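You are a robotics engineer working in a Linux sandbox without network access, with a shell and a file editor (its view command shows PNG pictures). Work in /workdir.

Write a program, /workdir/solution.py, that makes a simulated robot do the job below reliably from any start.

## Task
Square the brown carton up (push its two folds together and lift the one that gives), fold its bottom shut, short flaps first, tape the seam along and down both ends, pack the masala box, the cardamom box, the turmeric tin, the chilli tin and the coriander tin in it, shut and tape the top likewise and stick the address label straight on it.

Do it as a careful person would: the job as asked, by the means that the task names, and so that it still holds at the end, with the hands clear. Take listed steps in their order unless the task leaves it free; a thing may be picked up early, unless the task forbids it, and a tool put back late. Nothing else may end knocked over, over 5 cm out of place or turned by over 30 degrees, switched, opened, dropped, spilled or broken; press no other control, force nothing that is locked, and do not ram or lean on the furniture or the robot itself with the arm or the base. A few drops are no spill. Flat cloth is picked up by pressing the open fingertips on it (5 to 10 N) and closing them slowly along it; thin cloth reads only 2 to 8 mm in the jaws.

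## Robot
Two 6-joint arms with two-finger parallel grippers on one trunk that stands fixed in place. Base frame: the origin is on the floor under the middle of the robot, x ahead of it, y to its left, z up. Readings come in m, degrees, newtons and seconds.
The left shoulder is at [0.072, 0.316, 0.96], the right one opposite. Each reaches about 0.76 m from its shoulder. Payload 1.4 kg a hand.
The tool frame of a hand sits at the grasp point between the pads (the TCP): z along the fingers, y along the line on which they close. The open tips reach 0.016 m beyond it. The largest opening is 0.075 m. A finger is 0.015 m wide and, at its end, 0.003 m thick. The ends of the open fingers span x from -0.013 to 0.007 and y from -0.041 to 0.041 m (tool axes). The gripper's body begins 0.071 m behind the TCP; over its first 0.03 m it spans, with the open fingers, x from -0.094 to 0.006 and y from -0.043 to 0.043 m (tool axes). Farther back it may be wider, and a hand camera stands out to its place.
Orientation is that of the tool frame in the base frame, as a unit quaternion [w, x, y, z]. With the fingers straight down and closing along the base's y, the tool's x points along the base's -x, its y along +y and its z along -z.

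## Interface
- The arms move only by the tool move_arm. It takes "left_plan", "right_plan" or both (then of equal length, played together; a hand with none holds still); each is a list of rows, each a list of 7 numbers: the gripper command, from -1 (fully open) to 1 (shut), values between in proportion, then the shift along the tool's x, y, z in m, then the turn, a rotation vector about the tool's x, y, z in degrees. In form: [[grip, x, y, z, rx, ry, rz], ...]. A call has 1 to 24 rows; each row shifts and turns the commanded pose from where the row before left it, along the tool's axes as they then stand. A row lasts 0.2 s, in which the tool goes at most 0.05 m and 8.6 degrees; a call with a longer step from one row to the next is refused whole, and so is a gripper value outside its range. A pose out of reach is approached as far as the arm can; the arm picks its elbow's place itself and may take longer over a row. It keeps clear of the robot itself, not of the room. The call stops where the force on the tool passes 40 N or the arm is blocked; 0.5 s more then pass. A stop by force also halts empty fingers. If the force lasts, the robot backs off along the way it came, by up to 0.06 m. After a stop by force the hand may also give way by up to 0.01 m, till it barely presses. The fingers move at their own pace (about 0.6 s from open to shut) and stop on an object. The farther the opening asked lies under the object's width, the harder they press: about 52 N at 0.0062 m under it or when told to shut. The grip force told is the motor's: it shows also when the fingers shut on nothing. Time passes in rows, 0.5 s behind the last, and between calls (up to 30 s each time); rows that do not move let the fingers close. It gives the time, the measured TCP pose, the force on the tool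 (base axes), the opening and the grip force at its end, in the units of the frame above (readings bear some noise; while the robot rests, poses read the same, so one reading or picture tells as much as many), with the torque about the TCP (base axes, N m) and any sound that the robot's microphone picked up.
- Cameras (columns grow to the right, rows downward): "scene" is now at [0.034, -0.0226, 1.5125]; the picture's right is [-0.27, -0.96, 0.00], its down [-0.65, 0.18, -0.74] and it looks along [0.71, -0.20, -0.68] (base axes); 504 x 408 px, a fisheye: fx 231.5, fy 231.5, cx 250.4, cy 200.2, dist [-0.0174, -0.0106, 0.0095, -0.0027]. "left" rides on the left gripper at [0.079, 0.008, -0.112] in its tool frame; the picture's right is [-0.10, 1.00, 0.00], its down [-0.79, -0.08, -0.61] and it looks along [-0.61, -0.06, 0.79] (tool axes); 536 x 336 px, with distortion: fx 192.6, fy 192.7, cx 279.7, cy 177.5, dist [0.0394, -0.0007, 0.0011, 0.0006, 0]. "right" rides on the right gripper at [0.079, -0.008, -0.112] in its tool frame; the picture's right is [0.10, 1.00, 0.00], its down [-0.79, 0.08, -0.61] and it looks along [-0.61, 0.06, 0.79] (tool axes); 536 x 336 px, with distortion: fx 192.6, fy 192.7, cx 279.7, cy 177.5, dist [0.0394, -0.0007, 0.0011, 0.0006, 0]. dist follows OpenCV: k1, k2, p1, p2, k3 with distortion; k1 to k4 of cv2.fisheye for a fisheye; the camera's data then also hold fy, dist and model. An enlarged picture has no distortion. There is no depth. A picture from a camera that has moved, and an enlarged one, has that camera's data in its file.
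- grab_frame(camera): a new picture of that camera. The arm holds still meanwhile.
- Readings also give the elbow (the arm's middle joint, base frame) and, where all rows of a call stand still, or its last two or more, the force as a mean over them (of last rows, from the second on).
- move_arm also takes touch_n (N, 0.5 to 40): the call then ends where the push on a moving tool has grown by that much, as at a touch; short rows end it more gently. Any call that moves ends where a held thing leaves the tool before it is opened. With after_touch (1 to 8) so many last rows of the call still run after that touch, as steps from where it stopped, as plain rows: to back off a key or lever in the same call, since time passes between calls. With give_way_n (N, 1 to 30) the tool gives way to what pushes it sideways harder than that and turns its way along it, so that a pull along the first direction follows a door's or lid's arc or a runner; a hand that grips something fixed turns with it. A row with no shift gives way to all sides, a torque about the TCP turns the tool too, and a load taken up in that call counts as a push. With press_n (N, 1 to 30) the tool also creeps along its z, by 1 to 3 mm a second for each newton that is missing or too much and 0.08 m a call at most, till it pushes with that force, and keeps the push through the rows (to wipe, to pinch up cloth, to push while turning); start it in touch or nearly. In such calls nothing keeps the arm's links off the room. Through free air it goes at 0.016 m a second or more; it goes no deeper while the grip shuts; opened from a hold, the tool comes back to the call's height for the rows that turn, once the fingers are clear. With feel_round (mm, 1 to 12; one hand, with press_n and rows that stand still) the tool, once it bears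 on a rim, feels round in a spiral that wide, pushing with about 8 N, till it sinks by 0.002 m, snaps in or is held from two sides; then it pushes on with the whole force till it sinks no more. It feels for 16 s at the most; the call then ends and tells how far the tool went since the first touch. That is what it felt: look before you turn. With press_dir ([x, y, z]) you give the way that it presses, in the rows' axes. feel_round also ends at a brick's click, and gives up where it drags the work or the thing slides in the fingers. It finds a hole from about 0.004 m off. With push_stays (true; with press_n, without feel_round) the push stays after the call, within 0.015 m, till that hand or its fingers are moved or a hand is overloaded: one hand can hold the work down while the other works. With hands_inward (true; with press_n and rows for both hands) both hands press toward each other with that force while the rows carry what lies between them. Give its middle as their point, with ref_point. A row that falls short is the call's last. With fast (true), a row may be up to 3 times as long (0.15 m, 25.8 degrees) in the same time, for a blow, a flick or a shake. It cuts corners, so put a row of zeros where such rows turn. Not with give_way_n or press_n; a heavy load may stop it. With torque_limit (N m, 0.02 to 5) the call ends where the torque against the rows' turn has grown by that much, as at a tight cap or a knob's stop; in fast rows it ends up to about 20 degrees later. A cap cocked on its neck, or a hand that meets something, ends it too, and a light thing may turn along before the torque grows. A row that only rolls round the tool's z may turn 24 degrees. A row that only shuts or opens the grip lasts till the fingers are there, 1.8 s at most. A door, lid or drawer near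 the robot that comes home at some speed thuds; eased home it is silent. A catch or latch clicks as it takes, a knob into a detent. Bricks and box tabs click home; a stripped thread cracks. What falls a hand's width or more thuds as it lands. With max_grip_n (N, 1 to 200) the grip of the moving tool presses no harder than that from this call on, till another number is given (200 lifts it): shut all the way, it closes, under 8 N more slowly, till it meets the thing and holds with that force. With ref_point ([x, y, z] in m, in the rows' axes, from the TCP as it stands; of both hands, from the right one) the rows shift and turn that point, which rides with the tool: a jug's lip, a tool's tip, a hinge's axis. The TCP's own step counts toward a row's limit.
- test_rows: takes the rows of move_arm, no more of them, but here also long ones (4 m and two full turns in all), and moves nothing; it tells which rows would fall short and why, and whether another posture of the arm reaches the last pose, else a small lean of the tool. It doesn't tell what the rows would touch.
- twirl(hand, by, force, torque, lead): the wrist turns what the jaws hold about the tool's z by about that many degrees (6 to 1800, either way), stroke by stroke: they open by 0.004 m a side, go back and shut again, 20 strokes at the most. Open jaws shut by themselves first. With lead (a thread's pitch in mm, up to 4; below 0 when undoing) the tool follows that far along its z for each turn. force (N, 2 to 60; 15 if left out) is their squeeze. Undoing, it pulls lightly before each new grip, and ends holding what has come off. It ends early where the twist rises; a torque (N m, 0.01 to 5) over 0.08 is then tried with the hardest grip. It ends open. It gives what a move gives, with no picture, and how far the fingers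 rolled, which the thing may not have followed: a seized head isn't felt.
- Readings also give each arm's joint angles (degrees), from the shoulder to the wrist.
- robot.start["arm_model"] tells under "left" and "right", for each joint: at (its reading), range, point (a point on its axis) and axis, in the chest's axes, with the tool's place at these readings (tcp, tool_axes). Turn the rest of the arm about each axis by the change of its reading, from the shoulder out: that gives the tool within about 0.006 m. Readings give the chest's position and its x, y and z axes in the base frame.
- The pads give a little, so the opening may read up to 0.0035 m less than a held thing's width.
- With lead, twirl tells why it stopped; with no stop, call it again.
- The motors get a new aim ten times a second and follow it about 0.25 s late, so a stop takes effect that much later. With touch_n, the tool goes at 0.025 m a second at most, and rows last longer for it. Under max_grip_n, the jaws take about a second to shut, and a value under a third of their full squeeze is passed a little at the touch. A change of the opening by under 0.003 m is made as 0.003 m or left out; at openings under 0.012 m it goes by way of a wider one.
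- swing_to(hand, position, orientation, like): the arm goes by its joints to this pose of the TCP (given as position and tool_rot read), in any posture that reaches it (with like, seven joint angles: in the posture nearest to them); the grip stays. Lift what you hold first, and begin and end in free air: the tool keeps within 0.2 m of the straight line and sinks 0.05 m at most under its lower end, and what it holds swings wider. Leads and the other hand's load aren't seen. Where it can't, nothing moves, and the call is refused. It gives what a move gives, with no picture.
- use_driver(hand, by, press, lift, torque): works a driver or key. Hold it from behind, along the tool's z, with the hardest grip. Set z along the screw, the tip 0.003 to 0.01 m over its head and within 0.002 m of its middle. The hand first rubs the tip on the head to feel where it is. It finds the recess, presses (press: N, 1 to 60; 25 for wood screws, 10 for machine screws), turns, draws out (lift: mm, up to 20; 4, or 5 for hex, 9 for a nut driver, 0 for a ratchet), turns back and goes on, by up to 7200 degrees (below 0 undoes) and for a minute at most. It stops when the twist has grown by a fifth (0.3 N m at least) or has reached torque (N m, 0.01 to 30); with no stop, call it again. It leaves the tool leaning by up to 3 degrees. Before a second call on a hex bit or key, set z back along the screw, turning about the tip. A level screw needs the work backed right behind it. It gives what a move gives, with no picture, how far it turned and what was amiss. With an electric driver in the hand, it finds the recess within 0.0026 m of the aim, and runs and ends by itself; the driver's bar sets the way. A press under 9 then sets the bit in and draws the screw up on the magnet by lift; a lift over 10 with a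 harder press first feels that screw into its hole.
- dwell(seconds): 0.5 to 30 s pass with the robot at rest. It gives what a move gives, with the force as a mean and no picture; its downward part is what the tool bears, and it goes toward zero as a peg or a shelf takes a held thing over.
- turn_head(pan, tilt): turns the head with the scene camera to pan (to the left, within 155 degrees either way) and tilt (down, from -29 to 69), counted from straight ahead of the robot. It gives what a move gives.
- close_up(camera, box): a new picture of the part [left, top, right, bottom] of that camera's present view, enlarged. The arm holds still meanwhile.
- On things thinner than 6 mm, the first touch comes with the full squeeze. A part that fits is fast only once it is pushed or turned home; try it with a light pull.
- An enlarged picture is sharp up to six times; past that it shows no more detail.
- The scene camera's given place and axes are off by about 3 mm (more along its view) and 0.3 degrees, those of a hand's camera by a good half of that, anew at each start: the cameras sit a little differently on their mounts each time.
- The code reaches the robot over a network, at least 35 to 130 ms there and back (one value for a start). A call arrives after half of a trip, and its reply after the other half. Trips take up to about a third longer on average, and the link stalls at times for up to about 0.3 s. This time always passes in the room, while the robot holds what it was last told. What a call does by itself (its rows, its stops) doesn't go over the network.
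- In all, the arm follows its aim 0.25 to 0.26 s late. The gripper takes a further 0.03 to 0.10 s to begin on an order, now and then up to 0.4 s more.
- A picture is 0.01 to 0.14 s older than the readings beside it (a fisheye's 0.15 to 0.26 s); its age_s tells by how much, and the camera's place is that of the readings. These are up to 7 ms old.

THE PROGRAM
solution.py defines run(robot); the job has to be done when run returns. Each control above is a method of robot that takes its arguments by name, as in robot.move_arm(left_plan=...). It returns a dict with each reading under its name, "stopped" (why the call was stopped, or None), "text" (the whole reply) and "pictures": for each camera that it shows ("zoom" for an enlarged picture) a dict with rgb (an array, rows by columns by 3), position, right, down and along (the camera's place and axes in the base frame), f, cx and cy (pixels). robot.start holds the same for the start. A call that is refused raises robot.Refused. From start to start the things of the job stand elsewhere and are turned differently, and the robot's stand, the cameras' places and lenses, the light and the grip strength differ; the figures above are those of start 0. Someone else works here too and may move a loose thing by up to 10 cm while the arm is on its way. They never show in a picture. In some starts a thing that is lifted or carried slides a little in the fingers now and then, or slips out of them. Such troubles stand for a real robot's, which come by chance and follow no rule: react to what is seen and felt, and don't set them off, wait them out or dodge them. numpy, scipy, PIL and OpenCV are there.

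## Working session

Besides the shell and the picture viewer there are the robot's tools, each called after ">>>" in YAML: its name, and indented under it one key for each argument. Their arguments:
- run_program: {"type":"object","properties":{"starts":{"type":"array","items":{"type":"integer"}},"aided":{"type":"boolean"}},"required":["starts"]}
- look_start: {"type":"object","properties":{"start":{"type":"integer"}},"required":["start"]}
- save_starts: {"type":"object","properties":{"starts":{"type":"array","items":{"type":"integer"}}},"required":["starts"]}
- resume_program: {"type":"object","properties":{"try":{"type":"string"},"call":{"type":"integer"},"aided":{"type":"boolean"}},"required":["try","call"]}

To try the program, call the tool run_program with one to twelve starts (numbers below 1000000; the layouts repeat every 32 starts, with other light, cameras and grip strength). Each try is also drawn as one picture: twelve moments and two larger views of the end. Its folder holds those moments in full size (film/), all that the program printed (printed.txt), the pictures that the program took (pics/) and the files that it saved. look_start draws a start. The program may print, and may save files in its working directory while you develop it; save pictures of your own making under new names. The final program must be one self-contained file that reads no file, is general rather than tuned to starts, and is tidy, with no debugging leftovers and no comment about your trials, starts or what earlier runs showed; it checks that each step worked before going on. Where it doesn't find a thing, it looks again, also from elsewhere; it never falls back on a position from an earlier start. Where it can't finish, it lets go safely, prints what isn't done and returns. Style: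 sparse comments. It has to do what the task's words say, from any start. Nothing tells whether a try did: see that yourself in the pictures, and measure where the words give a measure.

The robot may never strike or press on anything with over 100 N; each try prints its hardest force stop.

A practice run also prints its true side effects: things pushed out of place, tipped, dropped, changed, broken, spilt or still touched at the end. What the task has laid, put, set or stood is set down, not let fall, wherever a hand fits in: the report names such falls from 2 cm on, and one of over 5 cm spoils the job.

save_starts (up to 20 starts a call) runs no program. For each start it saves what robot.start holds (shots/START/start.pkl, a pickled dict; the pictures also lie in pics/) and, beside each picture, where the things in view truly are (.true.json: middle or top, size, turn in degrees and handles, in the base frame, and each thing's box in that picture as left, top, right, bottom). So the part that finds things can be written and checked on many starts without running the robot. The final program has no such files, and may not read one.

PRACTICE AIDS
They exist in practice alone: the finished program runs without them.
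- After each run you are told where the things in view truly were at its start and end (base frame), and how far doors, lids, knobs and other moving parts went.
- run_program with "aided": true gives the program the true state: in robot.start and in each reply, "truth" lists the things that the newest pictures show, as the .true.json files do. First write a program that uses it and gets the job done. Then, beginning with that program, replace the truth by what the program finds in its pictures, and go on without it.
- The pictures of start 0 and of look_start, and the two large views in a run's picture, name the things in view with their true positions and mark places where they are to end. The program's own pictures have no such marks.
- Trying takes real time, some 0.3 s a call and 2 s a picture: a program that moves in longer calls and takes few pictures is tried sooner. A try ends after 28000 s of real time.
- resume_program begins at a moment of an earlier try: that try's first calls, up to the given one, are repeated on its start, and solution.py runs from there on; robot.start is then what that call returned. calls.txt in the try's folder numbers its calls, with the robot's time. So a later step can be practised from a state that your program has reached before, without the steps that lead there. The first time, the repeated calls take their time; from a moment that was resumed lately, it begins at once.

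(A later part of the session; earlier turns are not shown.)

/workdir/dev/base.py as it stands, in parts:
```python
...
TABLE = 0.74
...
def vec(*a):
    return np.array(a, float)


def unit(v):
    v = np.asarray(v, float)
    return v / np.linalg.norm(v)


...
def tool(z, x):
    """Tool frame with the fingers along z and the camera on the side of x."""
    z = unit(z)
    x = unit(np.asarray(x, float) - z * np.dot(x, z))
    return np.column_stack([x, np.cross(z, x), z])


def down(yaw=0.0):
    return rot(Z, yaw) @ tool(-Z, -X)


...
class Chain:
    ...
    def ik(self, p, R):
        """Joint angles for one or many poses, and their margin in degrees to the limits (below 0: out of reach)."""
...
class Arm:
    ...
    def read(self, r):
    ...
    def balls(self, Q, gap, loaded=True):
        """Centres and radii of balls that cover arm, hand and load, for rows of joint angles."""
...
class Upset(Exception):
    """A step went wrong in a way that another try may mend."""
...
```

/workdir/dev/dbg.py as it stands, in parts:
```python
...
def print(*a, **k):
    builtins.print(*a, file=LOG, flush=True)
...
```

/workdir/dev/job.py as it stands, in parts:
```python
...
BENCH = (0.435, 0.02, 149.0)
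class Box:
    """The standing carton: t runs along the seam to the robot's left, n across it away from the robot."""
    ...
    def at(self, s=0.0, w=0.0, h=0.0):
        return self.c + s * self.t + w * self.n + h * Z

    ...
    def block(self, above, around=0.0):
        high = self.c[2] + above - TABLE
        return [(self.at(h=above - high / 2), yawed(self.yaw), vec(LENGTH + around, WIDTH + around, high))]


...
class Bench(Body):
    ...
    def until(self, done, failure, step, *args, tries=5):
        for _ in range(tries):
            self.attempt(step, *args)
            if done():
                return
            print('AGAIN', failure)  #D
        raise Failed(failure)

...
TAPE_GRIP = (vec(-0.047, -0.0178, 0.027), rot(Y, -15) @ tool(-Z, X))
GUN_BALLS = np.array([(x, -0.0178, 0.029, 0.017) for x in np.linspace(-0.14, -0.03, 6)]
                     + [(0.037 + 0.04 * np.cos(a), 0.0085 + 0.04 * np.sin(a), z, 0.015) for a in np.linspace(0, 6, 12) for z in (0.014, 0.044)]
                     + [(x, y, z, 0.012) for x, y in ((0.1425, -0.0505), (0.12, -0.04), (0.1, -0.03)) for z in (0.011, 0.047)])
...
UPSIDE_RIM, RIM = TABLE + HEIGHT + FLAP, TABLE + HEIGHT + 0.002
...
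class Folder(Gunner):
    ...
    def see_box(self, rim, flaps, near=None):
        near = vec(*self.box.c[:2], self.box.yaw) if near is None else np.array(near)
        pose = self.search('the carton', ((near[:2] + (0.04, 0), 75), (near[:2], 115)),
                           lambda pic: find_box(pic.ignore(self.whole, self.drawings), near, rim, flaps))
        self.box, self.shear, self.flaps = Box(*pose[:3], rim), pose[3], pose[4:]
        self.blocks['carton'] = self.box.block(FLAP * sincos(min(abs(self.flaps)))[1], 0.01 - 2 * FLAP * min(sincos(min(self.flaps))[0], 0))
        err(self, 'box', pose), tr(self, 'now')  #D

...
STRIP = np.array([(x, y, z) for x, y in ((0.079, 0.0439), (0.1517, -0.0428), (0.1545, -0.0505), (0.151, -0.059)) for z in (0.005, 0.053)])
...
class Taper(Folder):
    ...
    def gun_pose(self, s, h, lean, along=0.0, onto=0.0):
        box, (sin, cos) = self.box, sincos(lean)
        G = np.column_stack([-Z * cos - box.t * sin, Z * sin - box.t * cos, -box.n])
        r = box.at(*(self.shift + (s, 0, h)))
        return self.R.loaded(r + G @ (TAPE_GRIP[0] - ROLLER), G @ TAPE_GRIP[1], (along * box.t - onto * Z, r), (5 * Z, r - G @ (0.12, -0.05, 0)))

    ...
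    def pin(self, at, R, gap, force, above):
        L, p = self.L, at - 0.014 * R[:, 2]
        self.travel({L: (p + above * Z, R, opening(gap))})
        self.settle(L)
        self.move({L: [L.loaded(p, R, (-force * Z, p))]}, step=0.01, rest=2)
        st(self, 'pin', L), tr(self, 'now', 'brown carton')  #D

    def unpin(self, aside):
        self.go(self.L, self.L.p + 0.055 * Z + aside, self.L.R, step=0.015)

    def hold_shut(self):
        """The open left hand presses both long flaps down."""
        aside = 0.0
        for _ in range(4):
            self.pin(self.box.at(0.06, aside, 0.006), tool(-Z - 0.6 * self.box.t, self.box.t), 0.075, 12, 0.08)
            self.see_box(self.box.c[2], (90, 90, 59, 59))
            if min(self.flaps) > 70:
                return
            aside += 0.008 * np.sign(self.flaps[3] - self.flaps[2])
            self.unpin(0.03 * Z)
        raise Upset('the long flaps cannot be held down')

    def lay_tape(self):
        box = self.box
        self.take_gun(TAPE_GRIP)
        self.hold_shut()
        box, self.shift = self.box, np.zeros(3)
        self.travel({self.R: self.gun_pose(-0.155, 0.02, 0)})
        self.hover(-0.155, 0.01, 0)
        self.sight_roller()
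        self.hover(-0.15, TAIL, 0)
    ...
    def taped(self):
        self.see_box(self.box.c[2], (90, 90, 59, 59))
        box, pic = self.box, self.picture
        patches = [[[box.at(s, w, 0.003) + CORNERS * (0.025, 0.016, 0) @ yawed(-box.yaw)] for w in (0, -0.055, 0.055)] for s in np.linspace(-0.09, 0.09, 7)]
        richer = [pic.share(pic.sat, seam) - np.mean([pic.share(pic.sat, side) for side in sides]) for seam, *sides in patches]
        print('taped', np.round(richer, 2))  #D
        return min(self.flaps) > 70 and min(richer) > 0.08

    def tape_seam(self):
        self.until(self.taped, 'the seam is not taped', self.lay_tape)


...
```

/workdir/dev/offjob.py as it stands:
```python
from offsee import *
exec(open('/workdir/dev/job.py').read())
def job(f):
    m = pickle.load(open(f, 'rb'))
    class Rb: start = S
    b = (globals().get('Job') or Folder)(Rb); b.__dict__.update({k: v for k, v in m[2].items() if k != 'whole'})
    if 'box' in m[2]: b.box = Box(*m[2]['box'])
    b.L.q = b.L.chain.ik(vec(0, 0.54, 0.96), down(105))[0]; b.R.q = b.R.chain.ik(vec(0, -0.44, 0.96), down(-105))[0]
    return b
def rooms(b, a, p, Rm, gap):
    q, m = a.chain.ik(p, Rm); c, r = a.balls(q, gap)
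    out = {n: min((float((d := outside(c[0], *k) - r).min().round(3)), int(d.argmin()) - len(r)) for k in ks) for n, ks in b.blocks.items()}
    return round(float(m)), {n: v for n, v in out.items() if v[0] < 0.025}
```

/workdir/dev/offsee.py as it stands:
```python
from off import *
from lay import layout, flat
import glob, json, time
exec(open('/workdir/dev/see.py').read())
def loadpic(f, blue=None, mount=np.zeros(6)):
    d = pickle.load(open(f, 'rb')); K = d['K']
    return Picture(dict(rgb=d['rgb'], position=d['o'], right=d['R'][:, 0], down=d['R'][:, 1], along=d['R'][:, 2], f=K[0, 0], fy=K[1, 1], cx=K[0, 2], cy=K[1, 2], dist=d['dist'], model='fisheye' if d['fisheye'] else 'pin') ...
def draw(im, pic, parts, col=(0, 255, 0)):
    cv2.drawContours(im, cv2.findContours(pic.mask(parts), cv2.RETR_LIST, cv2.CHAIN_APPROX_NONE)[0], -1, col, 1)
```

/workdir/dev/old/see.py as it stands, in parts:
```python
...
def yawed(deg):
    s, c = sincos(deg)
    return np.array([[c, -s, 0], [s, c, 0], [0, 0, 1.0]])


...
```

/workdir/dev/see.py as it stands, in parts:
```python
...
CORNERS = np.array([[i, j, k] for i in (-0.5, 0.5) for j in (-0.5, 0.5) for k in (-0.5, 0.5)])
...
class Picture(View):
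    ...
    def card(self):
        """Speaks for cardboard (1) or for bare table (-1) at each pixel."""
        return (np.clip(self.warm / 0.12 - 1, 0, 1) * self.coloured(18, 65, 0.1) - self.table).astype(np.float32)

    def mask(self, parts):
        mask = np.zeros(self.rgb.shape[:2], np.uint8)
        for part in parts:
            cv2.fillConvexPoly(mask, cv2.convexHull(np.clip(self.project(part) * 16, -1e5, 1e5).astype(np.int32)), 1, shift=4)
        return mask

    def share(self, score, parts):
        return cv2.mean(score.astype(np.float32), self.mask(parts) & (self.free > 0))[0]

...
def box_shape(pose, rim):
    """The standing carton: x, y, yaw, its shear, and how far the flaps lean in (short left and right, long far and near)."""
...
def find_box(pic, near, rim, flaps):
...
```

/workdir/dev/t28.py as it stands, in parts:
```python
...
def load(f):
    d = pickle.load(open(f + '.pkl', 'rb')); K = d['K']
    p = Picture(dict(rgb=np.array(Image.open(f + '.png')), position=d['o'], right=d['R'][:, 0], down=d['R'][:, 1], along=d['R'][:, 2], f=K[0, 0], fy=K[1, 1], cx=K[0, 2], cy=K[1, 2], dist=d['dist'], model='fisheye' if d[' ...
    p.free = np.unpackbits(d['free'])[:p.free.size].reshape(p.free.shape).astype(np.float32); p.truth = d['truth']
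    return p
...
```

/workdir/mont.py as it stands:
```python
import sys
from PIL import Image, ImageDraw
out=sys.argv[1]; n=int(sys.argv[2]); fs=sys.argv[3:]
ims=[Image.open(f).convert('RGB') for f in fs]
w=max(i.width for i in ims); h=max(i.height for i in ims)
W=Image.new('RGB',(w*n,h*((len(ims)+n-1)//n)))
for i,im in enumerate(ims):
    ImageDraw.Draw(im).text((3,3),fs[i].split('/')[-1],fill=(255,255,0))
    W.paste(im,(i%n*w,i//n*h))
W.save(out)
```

View /tmp/a.png

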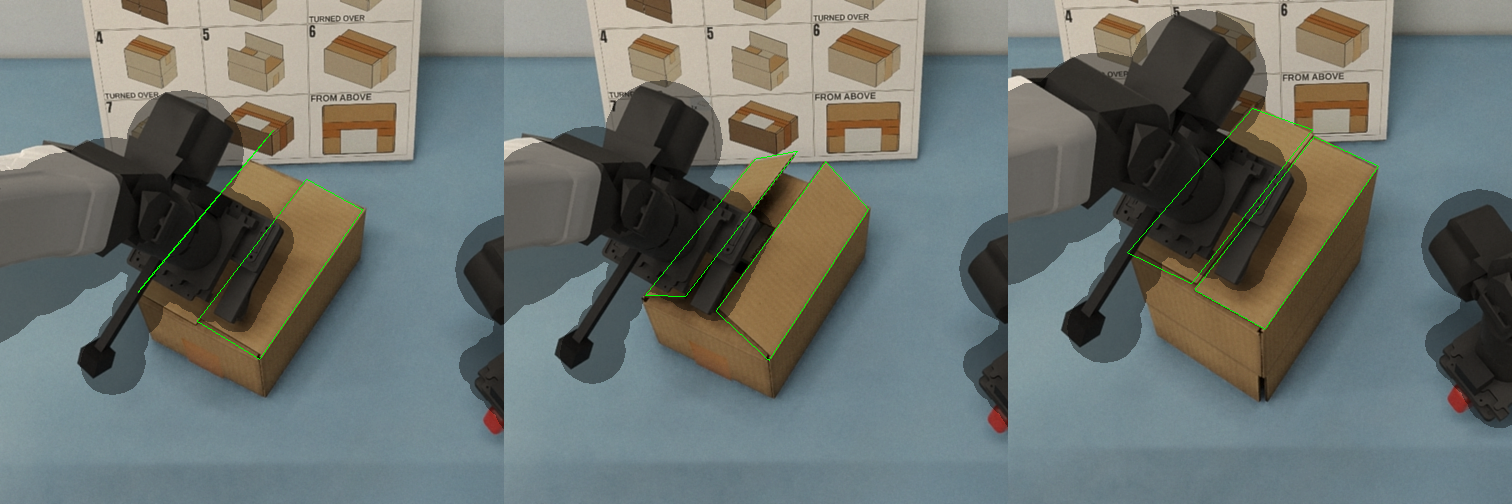

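```bash
cd /workdir/dev; python3 - <<'E'
s = open('see.py').read()
s += '''

def flaps_raised(pic, pose, rim):
    """How much cardboard shows where each long flap would stick out, if it had sprung back."""
    shut, far, near = (pic.mask(box_shape((*pose, 0, 90, 90, *flaps), rim)) for flaps in ((90, 90), (47, 90), (90, 47)))
    around = (cv2.dilate(shut, np.ones((7, 7), np.uint8)) == 0) * pic.free
    return [(np.clip(pic.card(), 0, 1) * around * up).sum() / ((around * up).sum() + 20) for up in (far, near)]
'''
open('see.py', 'w').write(s)
s = open('job.py').read()
a = s.index('    def hold_shut(self):'); b = s.index('    def lay_tape(self):')
s = s[:a] + '''    def is_shut(self):
        self.see_box(self.box.c[2], (90, 90, 90, 90))
        raised = flaps_raised(self.picture, (*self.box.c[:2], self.box.yaw), self.box.c[2])
        print('raised', np.round(raised, 2))  #D
        return max(raised) < 0.3

    def hold_shut(self):
        """The open left hand presses both long flaps down."""
        for aside in (0, -0.009, 0.009):
            self.pin(self.box.at(0.06, aside, 0.006), tool(-Z - 0.6 * self.box.t, self.box.t), 0.075, 12, 0.08)
            if self.is_shut():
                return
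            self.unpin(0.03 * Z)
        raise Upset('the long flaps cannot be held down')

''' + s[b:]
s = s.replace("""        self.see_box(self.box.c[2], (90, 90, 59, 59))
        box, pic = self.box, self.picture
""", """        shut = self.is_shut()
        box, pic = self.box, self.picture
""").replace("return min(self.flaps) > 70 and min(richer) > 0.08", "return shut and min(richer) > 0.08")
s = s.replace("self.until(self.taped, 'the seam is not taped', self.lay_tape)", "self.until(self.taped, 'the seam is not taped', self.lay_tape, tries=4)")
open('job.py', 'w').write(s)
E
cat > t35.py <<'E'
from t28 import *
for f, pose, rim in (('082_start56/p003_see_box', (0.466, 0.053, 149), RIM), ('082_start56/p006_see_box', (0.463, 0.05, 150), RIM), ('082_start56/p007_see_box', (0.463, 0.05, 150), RIM), ('078_start56/p003_see_box', (0.443, 0.016, 148), UPSIDE_RIM), ('077_start56/p006_see_box', (0.443, 0.016, 148), UPSIDE_RIM), ('077_start56/p008_see_box', (0.443, 0.016, 148), UPSIDE_RIM), ('078_start56/p005_see_box', (0.443, 0.016, 148), UPSIDE_RIM)):
    p = load('/workdir/runs/' + f)
    pose = find_box(p, vec(*pose), rim, (90, 90, 90, 90))
    box = Box(*pose[:3], rim)
    patches = [[[box.at(s, w, 0.003) + CORNERS * (0.025, 0.016, 0) @ yawed(-box.yaw)] for w in (0, -0.055, 0.055)] for s in np.linspace(-0.09, 0.09, 7)]
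    print(f, pose[:3], np.round(flaps_raised(p, pose[:3], rim), 2), np.round([p.share(p.sat, seam) - np.mean([p.share(p.sat, side) for side in sides]) for seam, *sides in patches], 2))
E
python3 t35.py; ./upto peel_label
```

```text
082_start56/p003_see_box [  0.465   0.052 149.175] [0.17 0.  ] [ 0.    0.02 -0.23 -0.24 -0.24 -0.24  0.22]
082_start56/p006_see_box [  0.463   0.051 150.125] [0.43 0.87] [ 0.03  0.02  0.23  0.24  0.26 -0.24  0.26]
082_start56/p007_see_box [  0.464   0.051 150.2  ] [0.42 0.85] [ 0.03  0.03 -0.03 -0.07  0.03  0.02  0.02]
078_start56/p003_see_box [  0.444   0.016 148.175] [0.05 0.02] [-0.01  0.2  -0.24 -0.25 -0.25 -0.24  0.24]
077_start56/p006_see_box [  0.438   0.009 150.9  ] [0.09 0.77] [-0.01  0.02 -0.25 -0.25 -0.24 -0.24  0.02]
077_start56/p008_see_box [  0.448   0.004 152.25 ] [0.45 0.88] [ 0.03  0.04  0.07  0.07 -0.16  0.05  0.03]
078_start56/p005_see_box [  0.445   0.013 148.9  ] [0.07 0.06] [0.29 0.29 0.29 0.3  0.3  0.31 0.31]
```

>>> resume_program:
  try: "079_start56"
  call: 487
  aided: true

```text
start 56: the program ran to its end; ended at 1424 s after 197 calls; force stops 1, the hardest at 42 N; side effects: none; picture: runs/083_start56/film.png
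truly, at the start (base frame, m): masala box middle [0.337, 0.451, 0.758], turned 41.0 degrees; brown carton inside top [0.366, 0.141, 0.818], turned -104.0 degrees; cardamom box middle [0.614, 0.327, 0.758], turned -95.0 degrees; turmeric tin middle [0.431, 0.306, 0.76], turned -154.0 degrees; chilli tin middle [0.251, 0.238, 0.76], turned -153.0 degrees; coriander tin middle [0.609, 0.196, 0.76], turned 167.0 degrees; address label middle [0.268, -0.523, 0.815], turned -61.0 degrees; brown carton back bottom flap middle [0.287, 0.006, 0.751], turned to 0.0 degrees (shut 90.0, open 0.0); brown carton back wall middle [0.373, -0.016, 0.751], turned to 178.0 degrees (shut 90.0, open 0.0); brown carton left bottom flap middle [0.336, 0.184, 0.748], turned to 0.0 degrees (shut 90.0, open 0.0); brown carton front bottom flap middle [0.323, 0.151, 0.742], turned to 0.0 degrees (shut 90.0, open 0.0); brown carton back top flap middle [0.459, -0.037, 0.751], turned to 0.0 degrees (shut 90.0, open 0.0); brown carton left wall middle [0.418, 0.164, 0.748], turned to 2.0 degrees (shut 90.0, open 0.0); brown carton front top flap middle [0.496, 0.108, 0.742], turned to 0.0 degrees (shut 90.0, open 0.0); brown carton left top flap middle [0.5, 0.143, 0.748], turned to 0.0 degrees (shut 90.0, open 0.0); red tape gun middle [0.388, -0.331, 0.769], turned 2.0 degrees
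truly, at the end (base frame, m): brown carton middle [0.504, 0.119, 0.792], turned -32.0 degrees; address label middle [0.268, -0.523, 0.815], turned -61.0 degrees; label feeder middle [0.291, -0.51, 0.777], turned -61.0 degrees
truly, parts that move: brown carton back bottom flap turns from 90 (shut) to 0 (open) degrees: 0 at the start, 0 to 90.2 on the way, 90 at the end; brown carton back wall turns from 90 (shut) to 0 (open) degrees: 178 at the start, 92.5 to 178 on the way, 92.5 at the end; brown carton left bottom flap turns from 90 (shut) to 0 (open) degrees: 0 at the start, 0 to 0 on the way, 0 at the end; brown carton front bottom flap turns from 90 (shut) to 0 (open) degrees: 0 at the start, 0 to 0 on the way, 0 at the end; brown carton back top flap turns from 90 (shut) to 0 (open) degrees: 0 at the start, 0 to 90.3 on the way, 90.1 at the end; brown carton left wall turns from 90 (shut) to 0 (open) degrees: 2 at the start, 2 to 87.5 on the way, 87.5 at the end; brown carton front top flap turns from 90 (shut) to 0 (open) degrees: 0 at the start, 0 to 90.3 on the way, 90.1 at the end; brown carton left top flap turns from 90 (shut) to 0 (open) degrees: 0 at the start, 0 to 90 on the way, 89.8 at the end
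FAILED tape_seam2 the seam is not taped
```

```bash
/workdir/lg 083 | grep -v "heard: rip\|grip l\|^hover" | head -70
```

```text
#### /workdir/runs/083_start56
resumed after shut_top 0.0038
gun hover (([2., 2., 1.]), (-0.7))
 gun r t1037 332,-278,768 e 0,-1,1 F 0,0,1 gap 21.8
 pin l t1050 391,97,859 e 6,-6,15 F -6,2,29 gap 73.9
 T: bbf=90 bc 503,120,792/-31/90 btf=86 ftf=90 ltf=90 rtf=90
seen box 466,52 149,0,90,90,90,90 err 2,-2 0.0 90
 T: bbf=90 btf=86 ftf=90 ltf=90 rtf=90
raised [0. 0.]
 TIGHT route right [ 0.032 -0.046 -0.046] lay_tape
roll -155,10 0 at -153,5,13 F -1,0,-2 err 2,5,-1 true -154,10,12
sight 5,18,4 0.83 err 2,5,0 true -154,10,13
roll -150,-50 0 at -152,1,-51 F 1,-1,-3 err 3,5,0 true -157,-12,-55
roll -124,-50 0 9 at -107,-4,-57 F -12,3,-4 err -11,4,1 true -126,-19,-59
roll -124,-30 0 9 -1 at -108,-2,-36 F -9,1,-8 err -11,3,0 true -127,-18,-40
roll -124,-10 0 1 -1 at -118,4,-6 F 1,-1,-6 err -1,3,-2 true -127,-11,-11
roll -103,17 10 at -103,6,23 F -3,5,-2 err -1,3,-1 true -112,-9,19
roll -103,12 12 0.3 7 at -101,-1,16 F -2,3,5 err -3,7,3 true -111,-13,15
roll -50,12 15 1 7 at -46,-4,12 F -2,3,3 err -2,8,3 true -56,-15,16
 pin l t1083 496,119,850 e 0,-23,29 F 2,3,19 gap 39.6
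 T: bbf=90 bc 503,119,792/-31/90 btf=90 ftf=90 ltf=90 rtf=90
 [t=1086.3] heard: snap, rip
roll 20,12 30 1 7 at 29,-2,12 F -1,4,3 err -1,5,3 true 21,-15,15
roll 80,12 50 1 7 at 87,-2,11 F -1,-2,3 err -1,4,3 true 79,-17,14
roll 93,12 54 1 7 at 97,-2,12 F -2,-3,4 err -1,4,3 true 88,-16,14
 [t=1094.3] heard: snap
roll 132,-14 54 0 2 at 137,-1,-15 F 0,1,-2 err 2,5,1 true 131,-15,-15
roll 124,-14 54 -7 2 at 123,-8,-14 F 9,2,-4 err 5,7,-3 true 121,-19,-18
roll 124,-50 54 -7 3 at 124,-8,-54 F 6,-1,0 err 6,7,-3 true 122,-20,-58
roll 124,-50 54 -1.5 at 127,5,-46 F 0,-4,-2 err 4,5,-2 true 123,-9,-48
roll 124,-50 49 -1.5 at 127,12,-39 F 3,3,-6 err 3,5,-2 true 122,-1,-42
roll 124,-50 44 -1.5 at 127,8,-38 F 2,5,-7 err 3,6,-2 true 121,-4,-41
roll 124,-50 39 -1.5 at 127,7,-37 F 4,5,-6 err 5,5,-2 true 124,-7,-39
roll 124,-50 34 -1.5 at 129,6,-36 F 3,6,-6 err 6,5,-2 true 127,-7,-38
roll 124,-50 29 -1.5 at 131,4,-35 F 4,4,-5 err 6,5,-1 true 129,-9,-37
roll 124,-50 24 -1.5 at 133,5,-35 F 4,3,-5 err 7,6,-3 true 132,-7,-38
roll 124,-50 19 -1.5 at 134,5,-33 F 4,7,-5 err 6,6,-3 true 132,-8,-36
roll 124,-50 14 -1.5 at 136,4,-32 F 3,4,-6 err 6,8,-1 true 134,-6,-33
roll 145,50 10 at 144,-6,62 F 1,0,-8 err 6,5,-3 true 142,-20,59
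 T: bbf=90 bc 503,119,792/-31/90 btf=90 ftf=90 ltf=90 rtf=90
 laid r t1131 336,-270,769 e 0,-1,3 F 0,0,-2 gap 21.8
seen box 466,53 148,0,90,90,90,90 err 2,0 -0.7 90
raised [0. 0.06]
taped [ 0.07 -0.01 0.25 0.29 0.01 -0.02 -0.01]
AGAIN the seam is not taped
gun hover (([3., 1., 1.]), (-0.3))
 gun r t1154 334,-271,768 e -1,-2,1 F 0,1,3 gap 21.8
 pin l t1167 386,103,856 e 2,0,12 F -11,2,37 gap 74.2
 T: bbf=90 bc 503,119,792/-31/90 btf=90 ftf=90 ltf=90 rtf=90
seen box 467,52 149,0,90,90,90,90 err 3,-1 -0.2 90
 T: bbf=90 btf=90 ftf=90 ltf=90 rtf=90
raised [0. 0.02]
 TIGHT route right [ 0.032 -0.047 -0.047] lay_tape
 [t=1169.1] STOP stopped in row 4 (left hand): the force on the tool passed its limit at 42 N 
UPSET lay_tape stopped in row 4 (left hand): the force on the tool passed its limit at 42 N (the readings are from after the stop); the commanded pose is now the measured one
seen box 467,53 149,0,90,90,90,90 err 3,-1 -0.2 90
raised [0. 0.03]
taped [ 0.09 -0.01 0.24 0.29 0.02 -0.01 -0.01]
AGAIN the seam is not taped
gun hover (([1., 1., 0.]), (-0.2))
 gun r t1205 333,-276,767 e -2,-4,0 F -1,0,2 gap 21.8
 pin l t1220 384,105,858 e 0,2,15 F -9,0,31 gap 73.9
 T: bbf=90 bc 503,119,792/-31/90 btf=90 ftf=90 ltf=90 rtf=90
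seen box 466,52 149,0,90,90,90,90 err 2,-2 -0.0 90
 T: bbf=90 btf=90 ftf=90 ltf=90 rtf=90
raised [0. 0.03]
 TIGHT route right [ 0.032 -0.047 -0.047] lay_tape
roll -155,10 0 at -154,5,21 F 0,1,-1 err 3,4,2 true -154,9,23
sight 5,18,4 0.83 err 2,5,2 true -155,10,23
roll -150,-50 0 at -156,2,-49 F 0,0,-2 err 2,4,2 true -164,-10,-51
```

```bash
cd /workdir/runs/083_start56; ls p0*.png | tr '\n' ' '; python3 /workdir/mont.py /tmp/a.png 3 p004_*.png p005_*.png $(ls p0*see_box.png | tail -1); grep -n "snap\|^taped\|^sight" log.txt
```

```text
p001_see_tools.png p002_take_gun.png p003_see_box.png p004_sight_roller.png p005_see_box.png p006_see_tools.png p007_take_gun.png p008_see_box.png p009_see_box.png p010_see_tools.png p011_take_gun.png p012_see_box.png p013_sight_roller.png p014_see_box.png p015_see_tools.png p016_take_gun.png p017_see_box.png p018_sight_roller.png p019_see_box.png p020_stages.png 11:sight 5,18,4 0.83 err 2,5,0 true -154,10,13
22:   [t=1086.3] heard: snap, rip
26:   [t=1094.3] heard: snap
44:taped [ 0.07 -0.01  0.25  0.29  0.01 -0.02 -0.01]
58:taped [ 0.09 -0.01  0.24  0.29  0.02 -0.01 -0.01]
69:sight 5,18,4 0.83 err 2,5,2 true -155,10,23
99:taped [ 0.09 -0.01  0.24  0.29  0.01 -0.01 -0.01]
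110:sight 6,21,4 0.9 err 3,8,1 true -157,13,24
132:   [t=1392.0] heard: snap
139:taped [0.08 0.12 0.29 0.29 0.29 0.3  0.  ]
```

View /tmp/a.png

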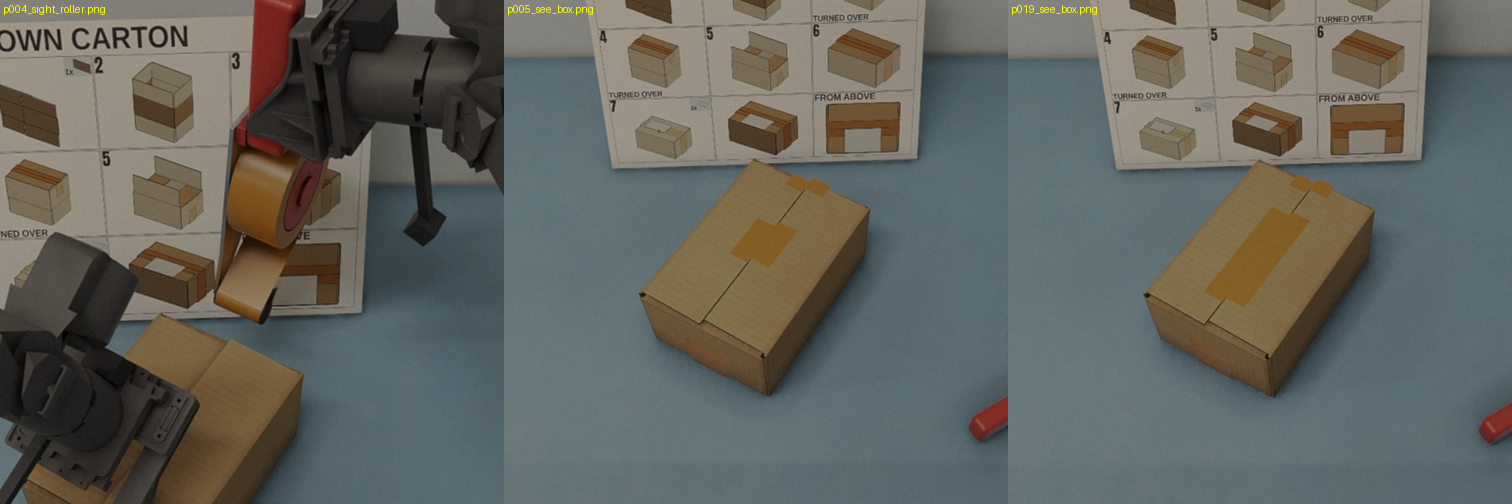

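```bash
cd /workdir/runs/083_start56; sed -n '12,27p;70,85p;111,126p' log.txt | sed 's/   */ /g' | cut -c1-110; grep -ln "class Tape" /workdir/dev/old/*.py
```

```text
roll -150,-50 0 at -152,1,-51 F 1,-1,-3 err 3,5,0 true -157,-12,-55
roll -124,-50 0 9 at -107,-4,-57 F -12,3,-4 err -11,4,1 true -126,-19,-59
roll -124,-30 0 9 -1 at -108,-2,-36 F -9,1,-8 err -11,3,0 true -127,-18,-40
roll -124,-10 0 1 -1 at -118,4,-6 F 1,-1,-6 err -1,3,-2 true -127,-11,-11
roll -103,17 10 at -103,6,23 F -3,5,-2 err -1,3,-1 true -112,-9,19
 [t=1069.8] heard: rip
roll -103,12 12 0.3 7 at -101,-1,16 F -2,3,5 err -3,7,3 true -111,-13,15
roll -50,12 15 1 7 at -46,-4,12 F -2,3,3 err -2,8,3 true -56,-15,16
 pin l t1083 496,119,850 e 0,-23,29 F 2,3,19 gap 39.6
 T: bbf=90 brown carton 503,119,792/-31/90 btf=90 ftf=90 ltf=90 rtf=90
 [t=1086.3] heard: snap, rip
roll 20,12 30 1 7 at 29,-2,12 F -1,4,3 err -1,5,3 true 21,-15,15
roll 80,12 50 1 7 at 87,-2,11 F -1,-2,3 err -1,4,3 true 79,-17,14
roll 93,12 54 1 7 at 97,-2,12 F -2,-3,4 err -1,4,3 true 88,-16,14
 [t=1094.3] heard: snap
roll 132,-14 54 0 2 at 137,-1,-15 F 0,1,-2 err 2,5,1 true 131,-15,-15
roll -150,-50 0 at -156,2,-49 F 0,0,-2 err 2,4,2 true -164,-10,-51
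roll -124,-50 0 9 at -108,-9,-60 F -13,3,-3 err -13,2,2 true -130,-24,-62
roll -124,-30 0 9 -1 at -109,-4,-41 F -9,0,-9 err -12,0,1 true -130,-21,-44
roll -124,-10 0 1 -1 at -117,5,-4 F 0,-1,-7 err -3,0,0 true -129,-11,-7
roll -103,17 10 at -97,5,22 F -4,5,-4 err 0,1,0 true -106,-11,18
roll -103,12 12 0.3 7 at -96,-1,15 F 0,1,4 err 0,5,4 true -105,-13,15
roll -50,12 15 1 7 at -47,-2,11 F -3,4,3 err -1,3,6 true -57,-17,17
 pin l t1254 492,124,850 e -5,-17,29 F -1,2,17 gap 40.3
 T: bbf=90 brown carton 504,119,792/-32/90 btf=90 ftf=90 ltf=90 rtf=90
roll 20,12 30 1 7 at 25,-1,11 F -2,4,4 err -1,3,5 true 14,-17,15
roll 80,12 50 1 7 at 83,-1,10 F -2,-1,6 err 0,1,6 true 74,-21,16
roll 97,12 54 1 7 at 97,-2,12 F -2,-2,5 err -2,0,4 true 86,-22,14
roll 132,-14 54 0 2 at 137,-6,-30 F 1,2,-2 err 3,3,-1 true 132,-24,-33
roll 124,-14 54 -7 2 at 122,-12,-28 F 10,1,-4 err 8,5,-2 true 121,-28,-32
roll 124,-50 54 -7 3 at 122,-6,-65 F 8,-1,-1 err 8,3,-2 true 121,-24,-69
roll 124,-50 54 -1.5 at 126,5,-58 F 2,-2,-2 err 5,3,-1 true 122,-13,-61
roll -150,-50 0 at -155,1,-51 F -1,2,-2 err 4,6,1 true -161,-13,-54
roll -124,-50 0 9 at -108,-10,-62 F -13,3,-4 err -11,6,2 true -128,-23,-64
roll -124,-30 0 9 -1 at -107,-4,-42 F -9,0,-8 err -12,5,3 true -129,-18,-43
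roll -124,-10 0 1 -1 at -117,6,-4 F -2,2,-5 err -2,7,2 true -129,-7,-6
roll -103,17 10 at -96,4,22 F -4,5,-3 err 1,6,2 true -105,-10,19
roll -103,12 12 0.3 7 at -94,-1,14 F -3,3,6 err 1,9,7 true -103,-12,17
roll -50,12 15 1 7 at -45,-3,12 F -2,3,3 err -1,9,7 true -56,-14,16
 pin l t1371 492,123,849 e -7,-18,28 F 2,3,20 gap 40.3
 T: bbf=90 brown carton 504,119,792/-32/90 btf=90 ftf=90 ltf=90 rtf=90
 [t=1374.2] heard: rip, rip
roll 20,12 30 1 7 at 26,1,11 F 0,2,6 err 0,8,7 true 16,-12,15
 [t=1377.7] heard: rip, rip
roll 80,12 50 1 7 at 83,-1,11 F -2,-2,6 err -1,5,6 true 72,-18,15
roll 97,12 54 1 7 at 99,-1,12 F -3,-3,6 err 1,6,6 true 90,-17,15
roll 132,-14 54 0 2 at 139,-7,-28 F 1,0,-2 err 5,6,1 true 133,-23,-30
roll 124,-14 54 -7 2 at 122,-11,-24 F 7,-2,-3 err 8,8,-2 true 119,-24,-28
/workdir/dev/old/tapelib.py
```

```bash
cd /workdir/dev/old; cat tapelib.py | cut -c1-220; grep -l "Tape(" *.py | tr '\n' ' '; cd /workdir/runs; grep -c "heard: .*rip" 0[1-5]*/printed.txt | grep -v ":0" | tr '\n' ' '
```

```text
class Tape:
    def __init__(self, b, top, t):
        self.b, self.top, self.t, self.n = b, top, t, np.cross(t, Z)
        self.side = 0.0
    def pose(self, s, h, gam):
        return gpose(self.top + s * self.t + h * Z, self.t, gam)
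    def at(self, s, h, ft, fz, gam):
        r = self.top + s * self.t + h * Z + self.side * self.n
        G = gunR(self.t, gam)
        return self.b.R.loaded(*gpose(r, self.t, gam), (ft * self.t - fz * Z, r), (5 * Z, r + G @ (vec(0.02, 0, 0) - ROLLER)))
    def where(self):
        R, t = self.b.R, self.t
        G = R.R @ GR.T; r = R.p + G @ (ROLLER - GP) - self.top
        return vec(r @ t, r @ self.n, r[2]), np.degrees(np.arctan2(-G[:, 0] @ t, -G[2, 0]))
    def play(self, *W, step=0.01):
        R = self.b.R
        if self.b.move({R: [self.at(*w) for w in W]}, step=step, turn=4, rest=1): raise SystemExit
        r, g = self.where()
        print(np.round(W[-1], 3).tolist(), (1000 * r).round(), 'g %d' % g, 'F', vec(R.force @ self.t, R.force @ self.n, R.force[2]).round())
        self.side -= 0.5 * r[1]
        return r
e17.py e18.py e19.py e20.py e21.py 031_start28/printed.txt:3 032_start28/printed.txt:4 033_start28/printed.txt:7 034_start28/printed.txt:4 035_start28/printed.txt:6 038_start28/printed.txt:10 056_start28/printed.txt:11 
```

```bash
cd /workdir/runs; cat 056_start28/printed.txt | sed 's/   */ /g' | cut -c1-130 | grep -n "rip\|snap\|^\[" | head -48; diff <(sed -n '/^def run/,$p' 056_start28/solution.py) /dev/null | grep -n "play\|GR\b" | cut -c1-200 | head -30
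```

```text
4:[-0.15, -0.05, 0.0] [-154. 6. -47.] F [ 5. -5. -4.] None
5: [t=642.1] heard: rip
6:[-0.124, -0.05, 0.0, 7.0] [-111. -3. -55.] F [-13. 4. -4.] None
7: [t=643.5] heard: rip
8:[-0.124, -0.03, 0.0, 7.0, -1.0] [-123. 5. -30.] F [-13. 4. -5.] None
9: [t=644.6] heard: rip
10:[-0.124, -0.016, 0.0, 7.0, -1.0] [-123. 3. -18.] F [-9. 1. -8.] None
11:[-0.124, -0.01, 0.0, 0.0, -1.0] [-130. 3. -11.] F [-5. 3. -5.] None
12:[-0.103, 0.02, 10.0] [-92. -6. 16.] F [-3. 5. -3.] None
13: [t=650.9] heard: rip
14:[-0.103, 0.012, 12.0, 0.3, 7.0] [-88. -4. 7.] F [-1. 0. 6.] None
15: [t=653.1] heard: rip
16:[-0.05, 0.012, 15.0, 1.0, 7.0] [-39. 4. 14.] F [-3. 4. 5.] None
18: [t=670.4] heard: rip, rip
19:[0.02, 0.012, 30.0, 1.0, 7.0] [35. 3. 16.] F [-0. 3. 5.] None
20: [t=673.8] heard: rip, rip
21:[0.08, 0.012, 50.0, 1.0, 7.0] [95. -5. 14.] F [-3. -3. 6.] None
22: [t=675.0] heard: rip
23:[0.085, 0.012, 54.0, 1.0, 7.0] [98. -6. 12.] F [-2. -4. 5.] None
24:[0.1, 0.02, 54.0] [116. -1. 20.] F [-3. -5. -4.] None
25:[0.13, -0.006, 54.0] [143. -3. -6.] F [-0. -0. -1.] None
26: [t=680.3] heard: rip
27:[0.124, -0.006, 54.0, -7.0] [124. -13. -3.] F [ 8. 1. -2.] None
28: [t=682.0] heard: rip
29:[0.124, -0.05, 54.0, -7.0, 1.0] [125. -11. -49.] F [ 8. -1. -1.] None
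30: [t=683.6] heard: snap, rip, snap, rip
31:[0.124, -0.05, 46.0, -5.0, 0.0] [126. 4. -47.] F [ 6. 2. -5.] None
33:[0.17, -0.05, 46.0] [175. 1. -50.] F [-8. -9. -4.] None
35: [t=698.8] heard: snap
5:<     T = Taping(b, box); play = T.play
7:<     r = play((-0.15, -0.05, 0)); R.trim = R.trim - (r[0] + 0.15) * t - (r[2] + 0.05) * Z
8:<     r = play((-0.124, -0.05, 0, 7)); T.shift[0] += r[0] + 0.124
9:<     r = play((-0.124, -0.03, 0, 7, -1)); R.trim = R.trim - (r[2] + 0.03) * Z
10:<     r = play((-0.124, -0.016, 0, 7, -1))
11:<     r = play((-0.124, -0.010, 0, 0, -1))
12:<     r = play((-0.124, 0.02, 5, 0, -1), (-0.103, 0.02, 10))
13:<     r = play((-0.103, 0.012, 12, 0.3, 7)); T.shift[2] += r[2] - 0.012
14:<     r = play((-0.05, 0.012, 15, 1, 7))
19:<     play((0.02, 0.012, 30, 1, 7)); r = play((0.08, 0.012, 50, 1, 7)); T.shift[2] += r[2] - 0.012
20:<     r = play((0.18 - r[0], 0.012, 54, 1, 7))
21:<     r = play((0.1, 0.02, 54))
22:<     r = play((0.13, 0.02, 54), (0.13, -0.006, 54))
23:<     r = play((0.124, -0.006, 54, -7)); r = play((0.124, -0.05, 54, -7, 1))
26:<         play((0.124, -0.05, g, -5, 0))
28:<     play((0.17, -0.05, g))
```

```bash
cd /workdir/dev; cat > t32.py <<'E'
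from offjob import *
import glob
b = job(glob.glob('/workdir/runs/078_start56/mark_279*')[0]); L, R = b.L, b.R
grip = TAPE_GRIP
R.load = np.c_[(GUN_BALLS[:, :3] - grip[0]) @ grip[1], GUN_BALLS[:, 3]]; del b.blocks['gun']
o = vec(0.04, 0, 1.51)
for rim in (UPSIDE_RIM, RIM):
    b.box = box = Box(*BENCH, rim); b.blocks['carton'] = box.block(0.005)
    for s, w, z in ((-0.1, -0.14, 0.81), (-0.1, -0.14, 0.85), (-0.13, -0.13, 0.81), (-0.06, -0.15, 0.81), (-0.15, -0.11, 0.8)):
        b.shift = vec(0, w, 0)
        p, Rm = b.gun_pose(s, z - rim, 0)
        strip = p + (STRIP - TAPE_GRIP[0]) @ TAPE_GRIP[1] @ Rm.T
        ground = o + (strip - o) * (TABLE - o[2]) / (strip - o)[:, 2:]
        c, r = R.balls(R.chain.ik(p, Rm)[0], 0.022, loaded=False)
        d = unit(strip.mean(0) - o); off = np.linalg.norm(np.cross(c[0] - o, d), axis=1) - r
        print(rim, s, w, z, rooms(b, R, p, Rm, 0.022), 'ground', ground[:, :2].min(0), ground[:, :2].max(0), 'ray clear', off.min().round(3), np.degrees(R.chain.ik(p, Rm)[0]).round())
    b.shift = np.zeros(3); print(np.degrees(R.chain.ik(*b.gun_pose(-0.15, -0.03, 0))[0]).round(), np.degrees(R.chain.ik(*b.gun_pose(0, 0.012, 30))[0]).round())
E
python3 t32.py
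```

```text
0.9169999999999999 -0.1 -0.14 0.81 (32, {'carton': (0.021, -24)}) ground [ 0.501 -0.271] [ 0.696 -0.137] ray clear 0.082 [  1.   5. 122. -16.  34. -23.]
0.9169999999999999 -0.1 -0.14 0.85 (32, {'carton': (0.021, -24)}) ground [ 0.529 -0.29 ] [ 0.741 -0.145] ray clear 0.086 [  1.   2. 116.  -6.  34. -23.]
0.9169999999999999 -0.13 -0.13 0.81 (30, {}) ground [ 0.535 -0.28 ] [ 0.734 -0.145] ray clear 0.086 [ -0.  12. 115. -14.  32. -24.]
0.9169999999999999 -0.06 -0.15 0.81 (34, {}) ground [ 0.458 -0.255] [ 0.647 -0.123] ray clear 0.075 [  3.  -3. 131. -18.  36. -21.]
0.9169999999999999 -0.15 -0.11 0.8 (31, {}) ground [ 0.559 -0.267] [ 0.758 -0.135] ray clear 0.088 [  1.  18. 109. -15.  33. -23.]
[ 12.  28.  76.   2.  44. -16.] [ 51.  -5. 113. -13.  90. -33.]
0.843 -0.1 -0.14 0.81 (32, {'carton': (0.021, -24)}) ground [ 0.501 -0.271] [ 0.696 -0.137] ray clear 0.082 [  1.   5. 122. -16.  34. -23.]
0.843 -0.1 -0.14 0.85 (32, {}) ground [ 0.529 -0.29 ] [ 0.741 -0.145] ray clear 0.086 [  1.   2. 116.  -6.  34. -23.]
0.843 -0.13 -0.13 0.81 (30, {}) ground [ 0.535 -0.28 ] [ 0.734 -0.145] ray clear 0.086 [ -0.  12. 115. -14.  32. -24.]
0.843 -0.06 -0.15 0.81 (34, {}) ground [ 0.458 -0.255] [ 0.647 -0.123] ray clear 0.075 [  3.  -3. 131. -18.  36. -21.]
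0.843 -0.15 -0.11 0.8 (31, {}) ground [ 0.559 -0.267] [ 0.758 -0.135] ray clear 0.088 [  1.  18. 109. -15.  33. -23.]
[ 12.  31.  89. -14.  44. -16.] [ 51.  -1. 126. -30.  90. -33.]
```

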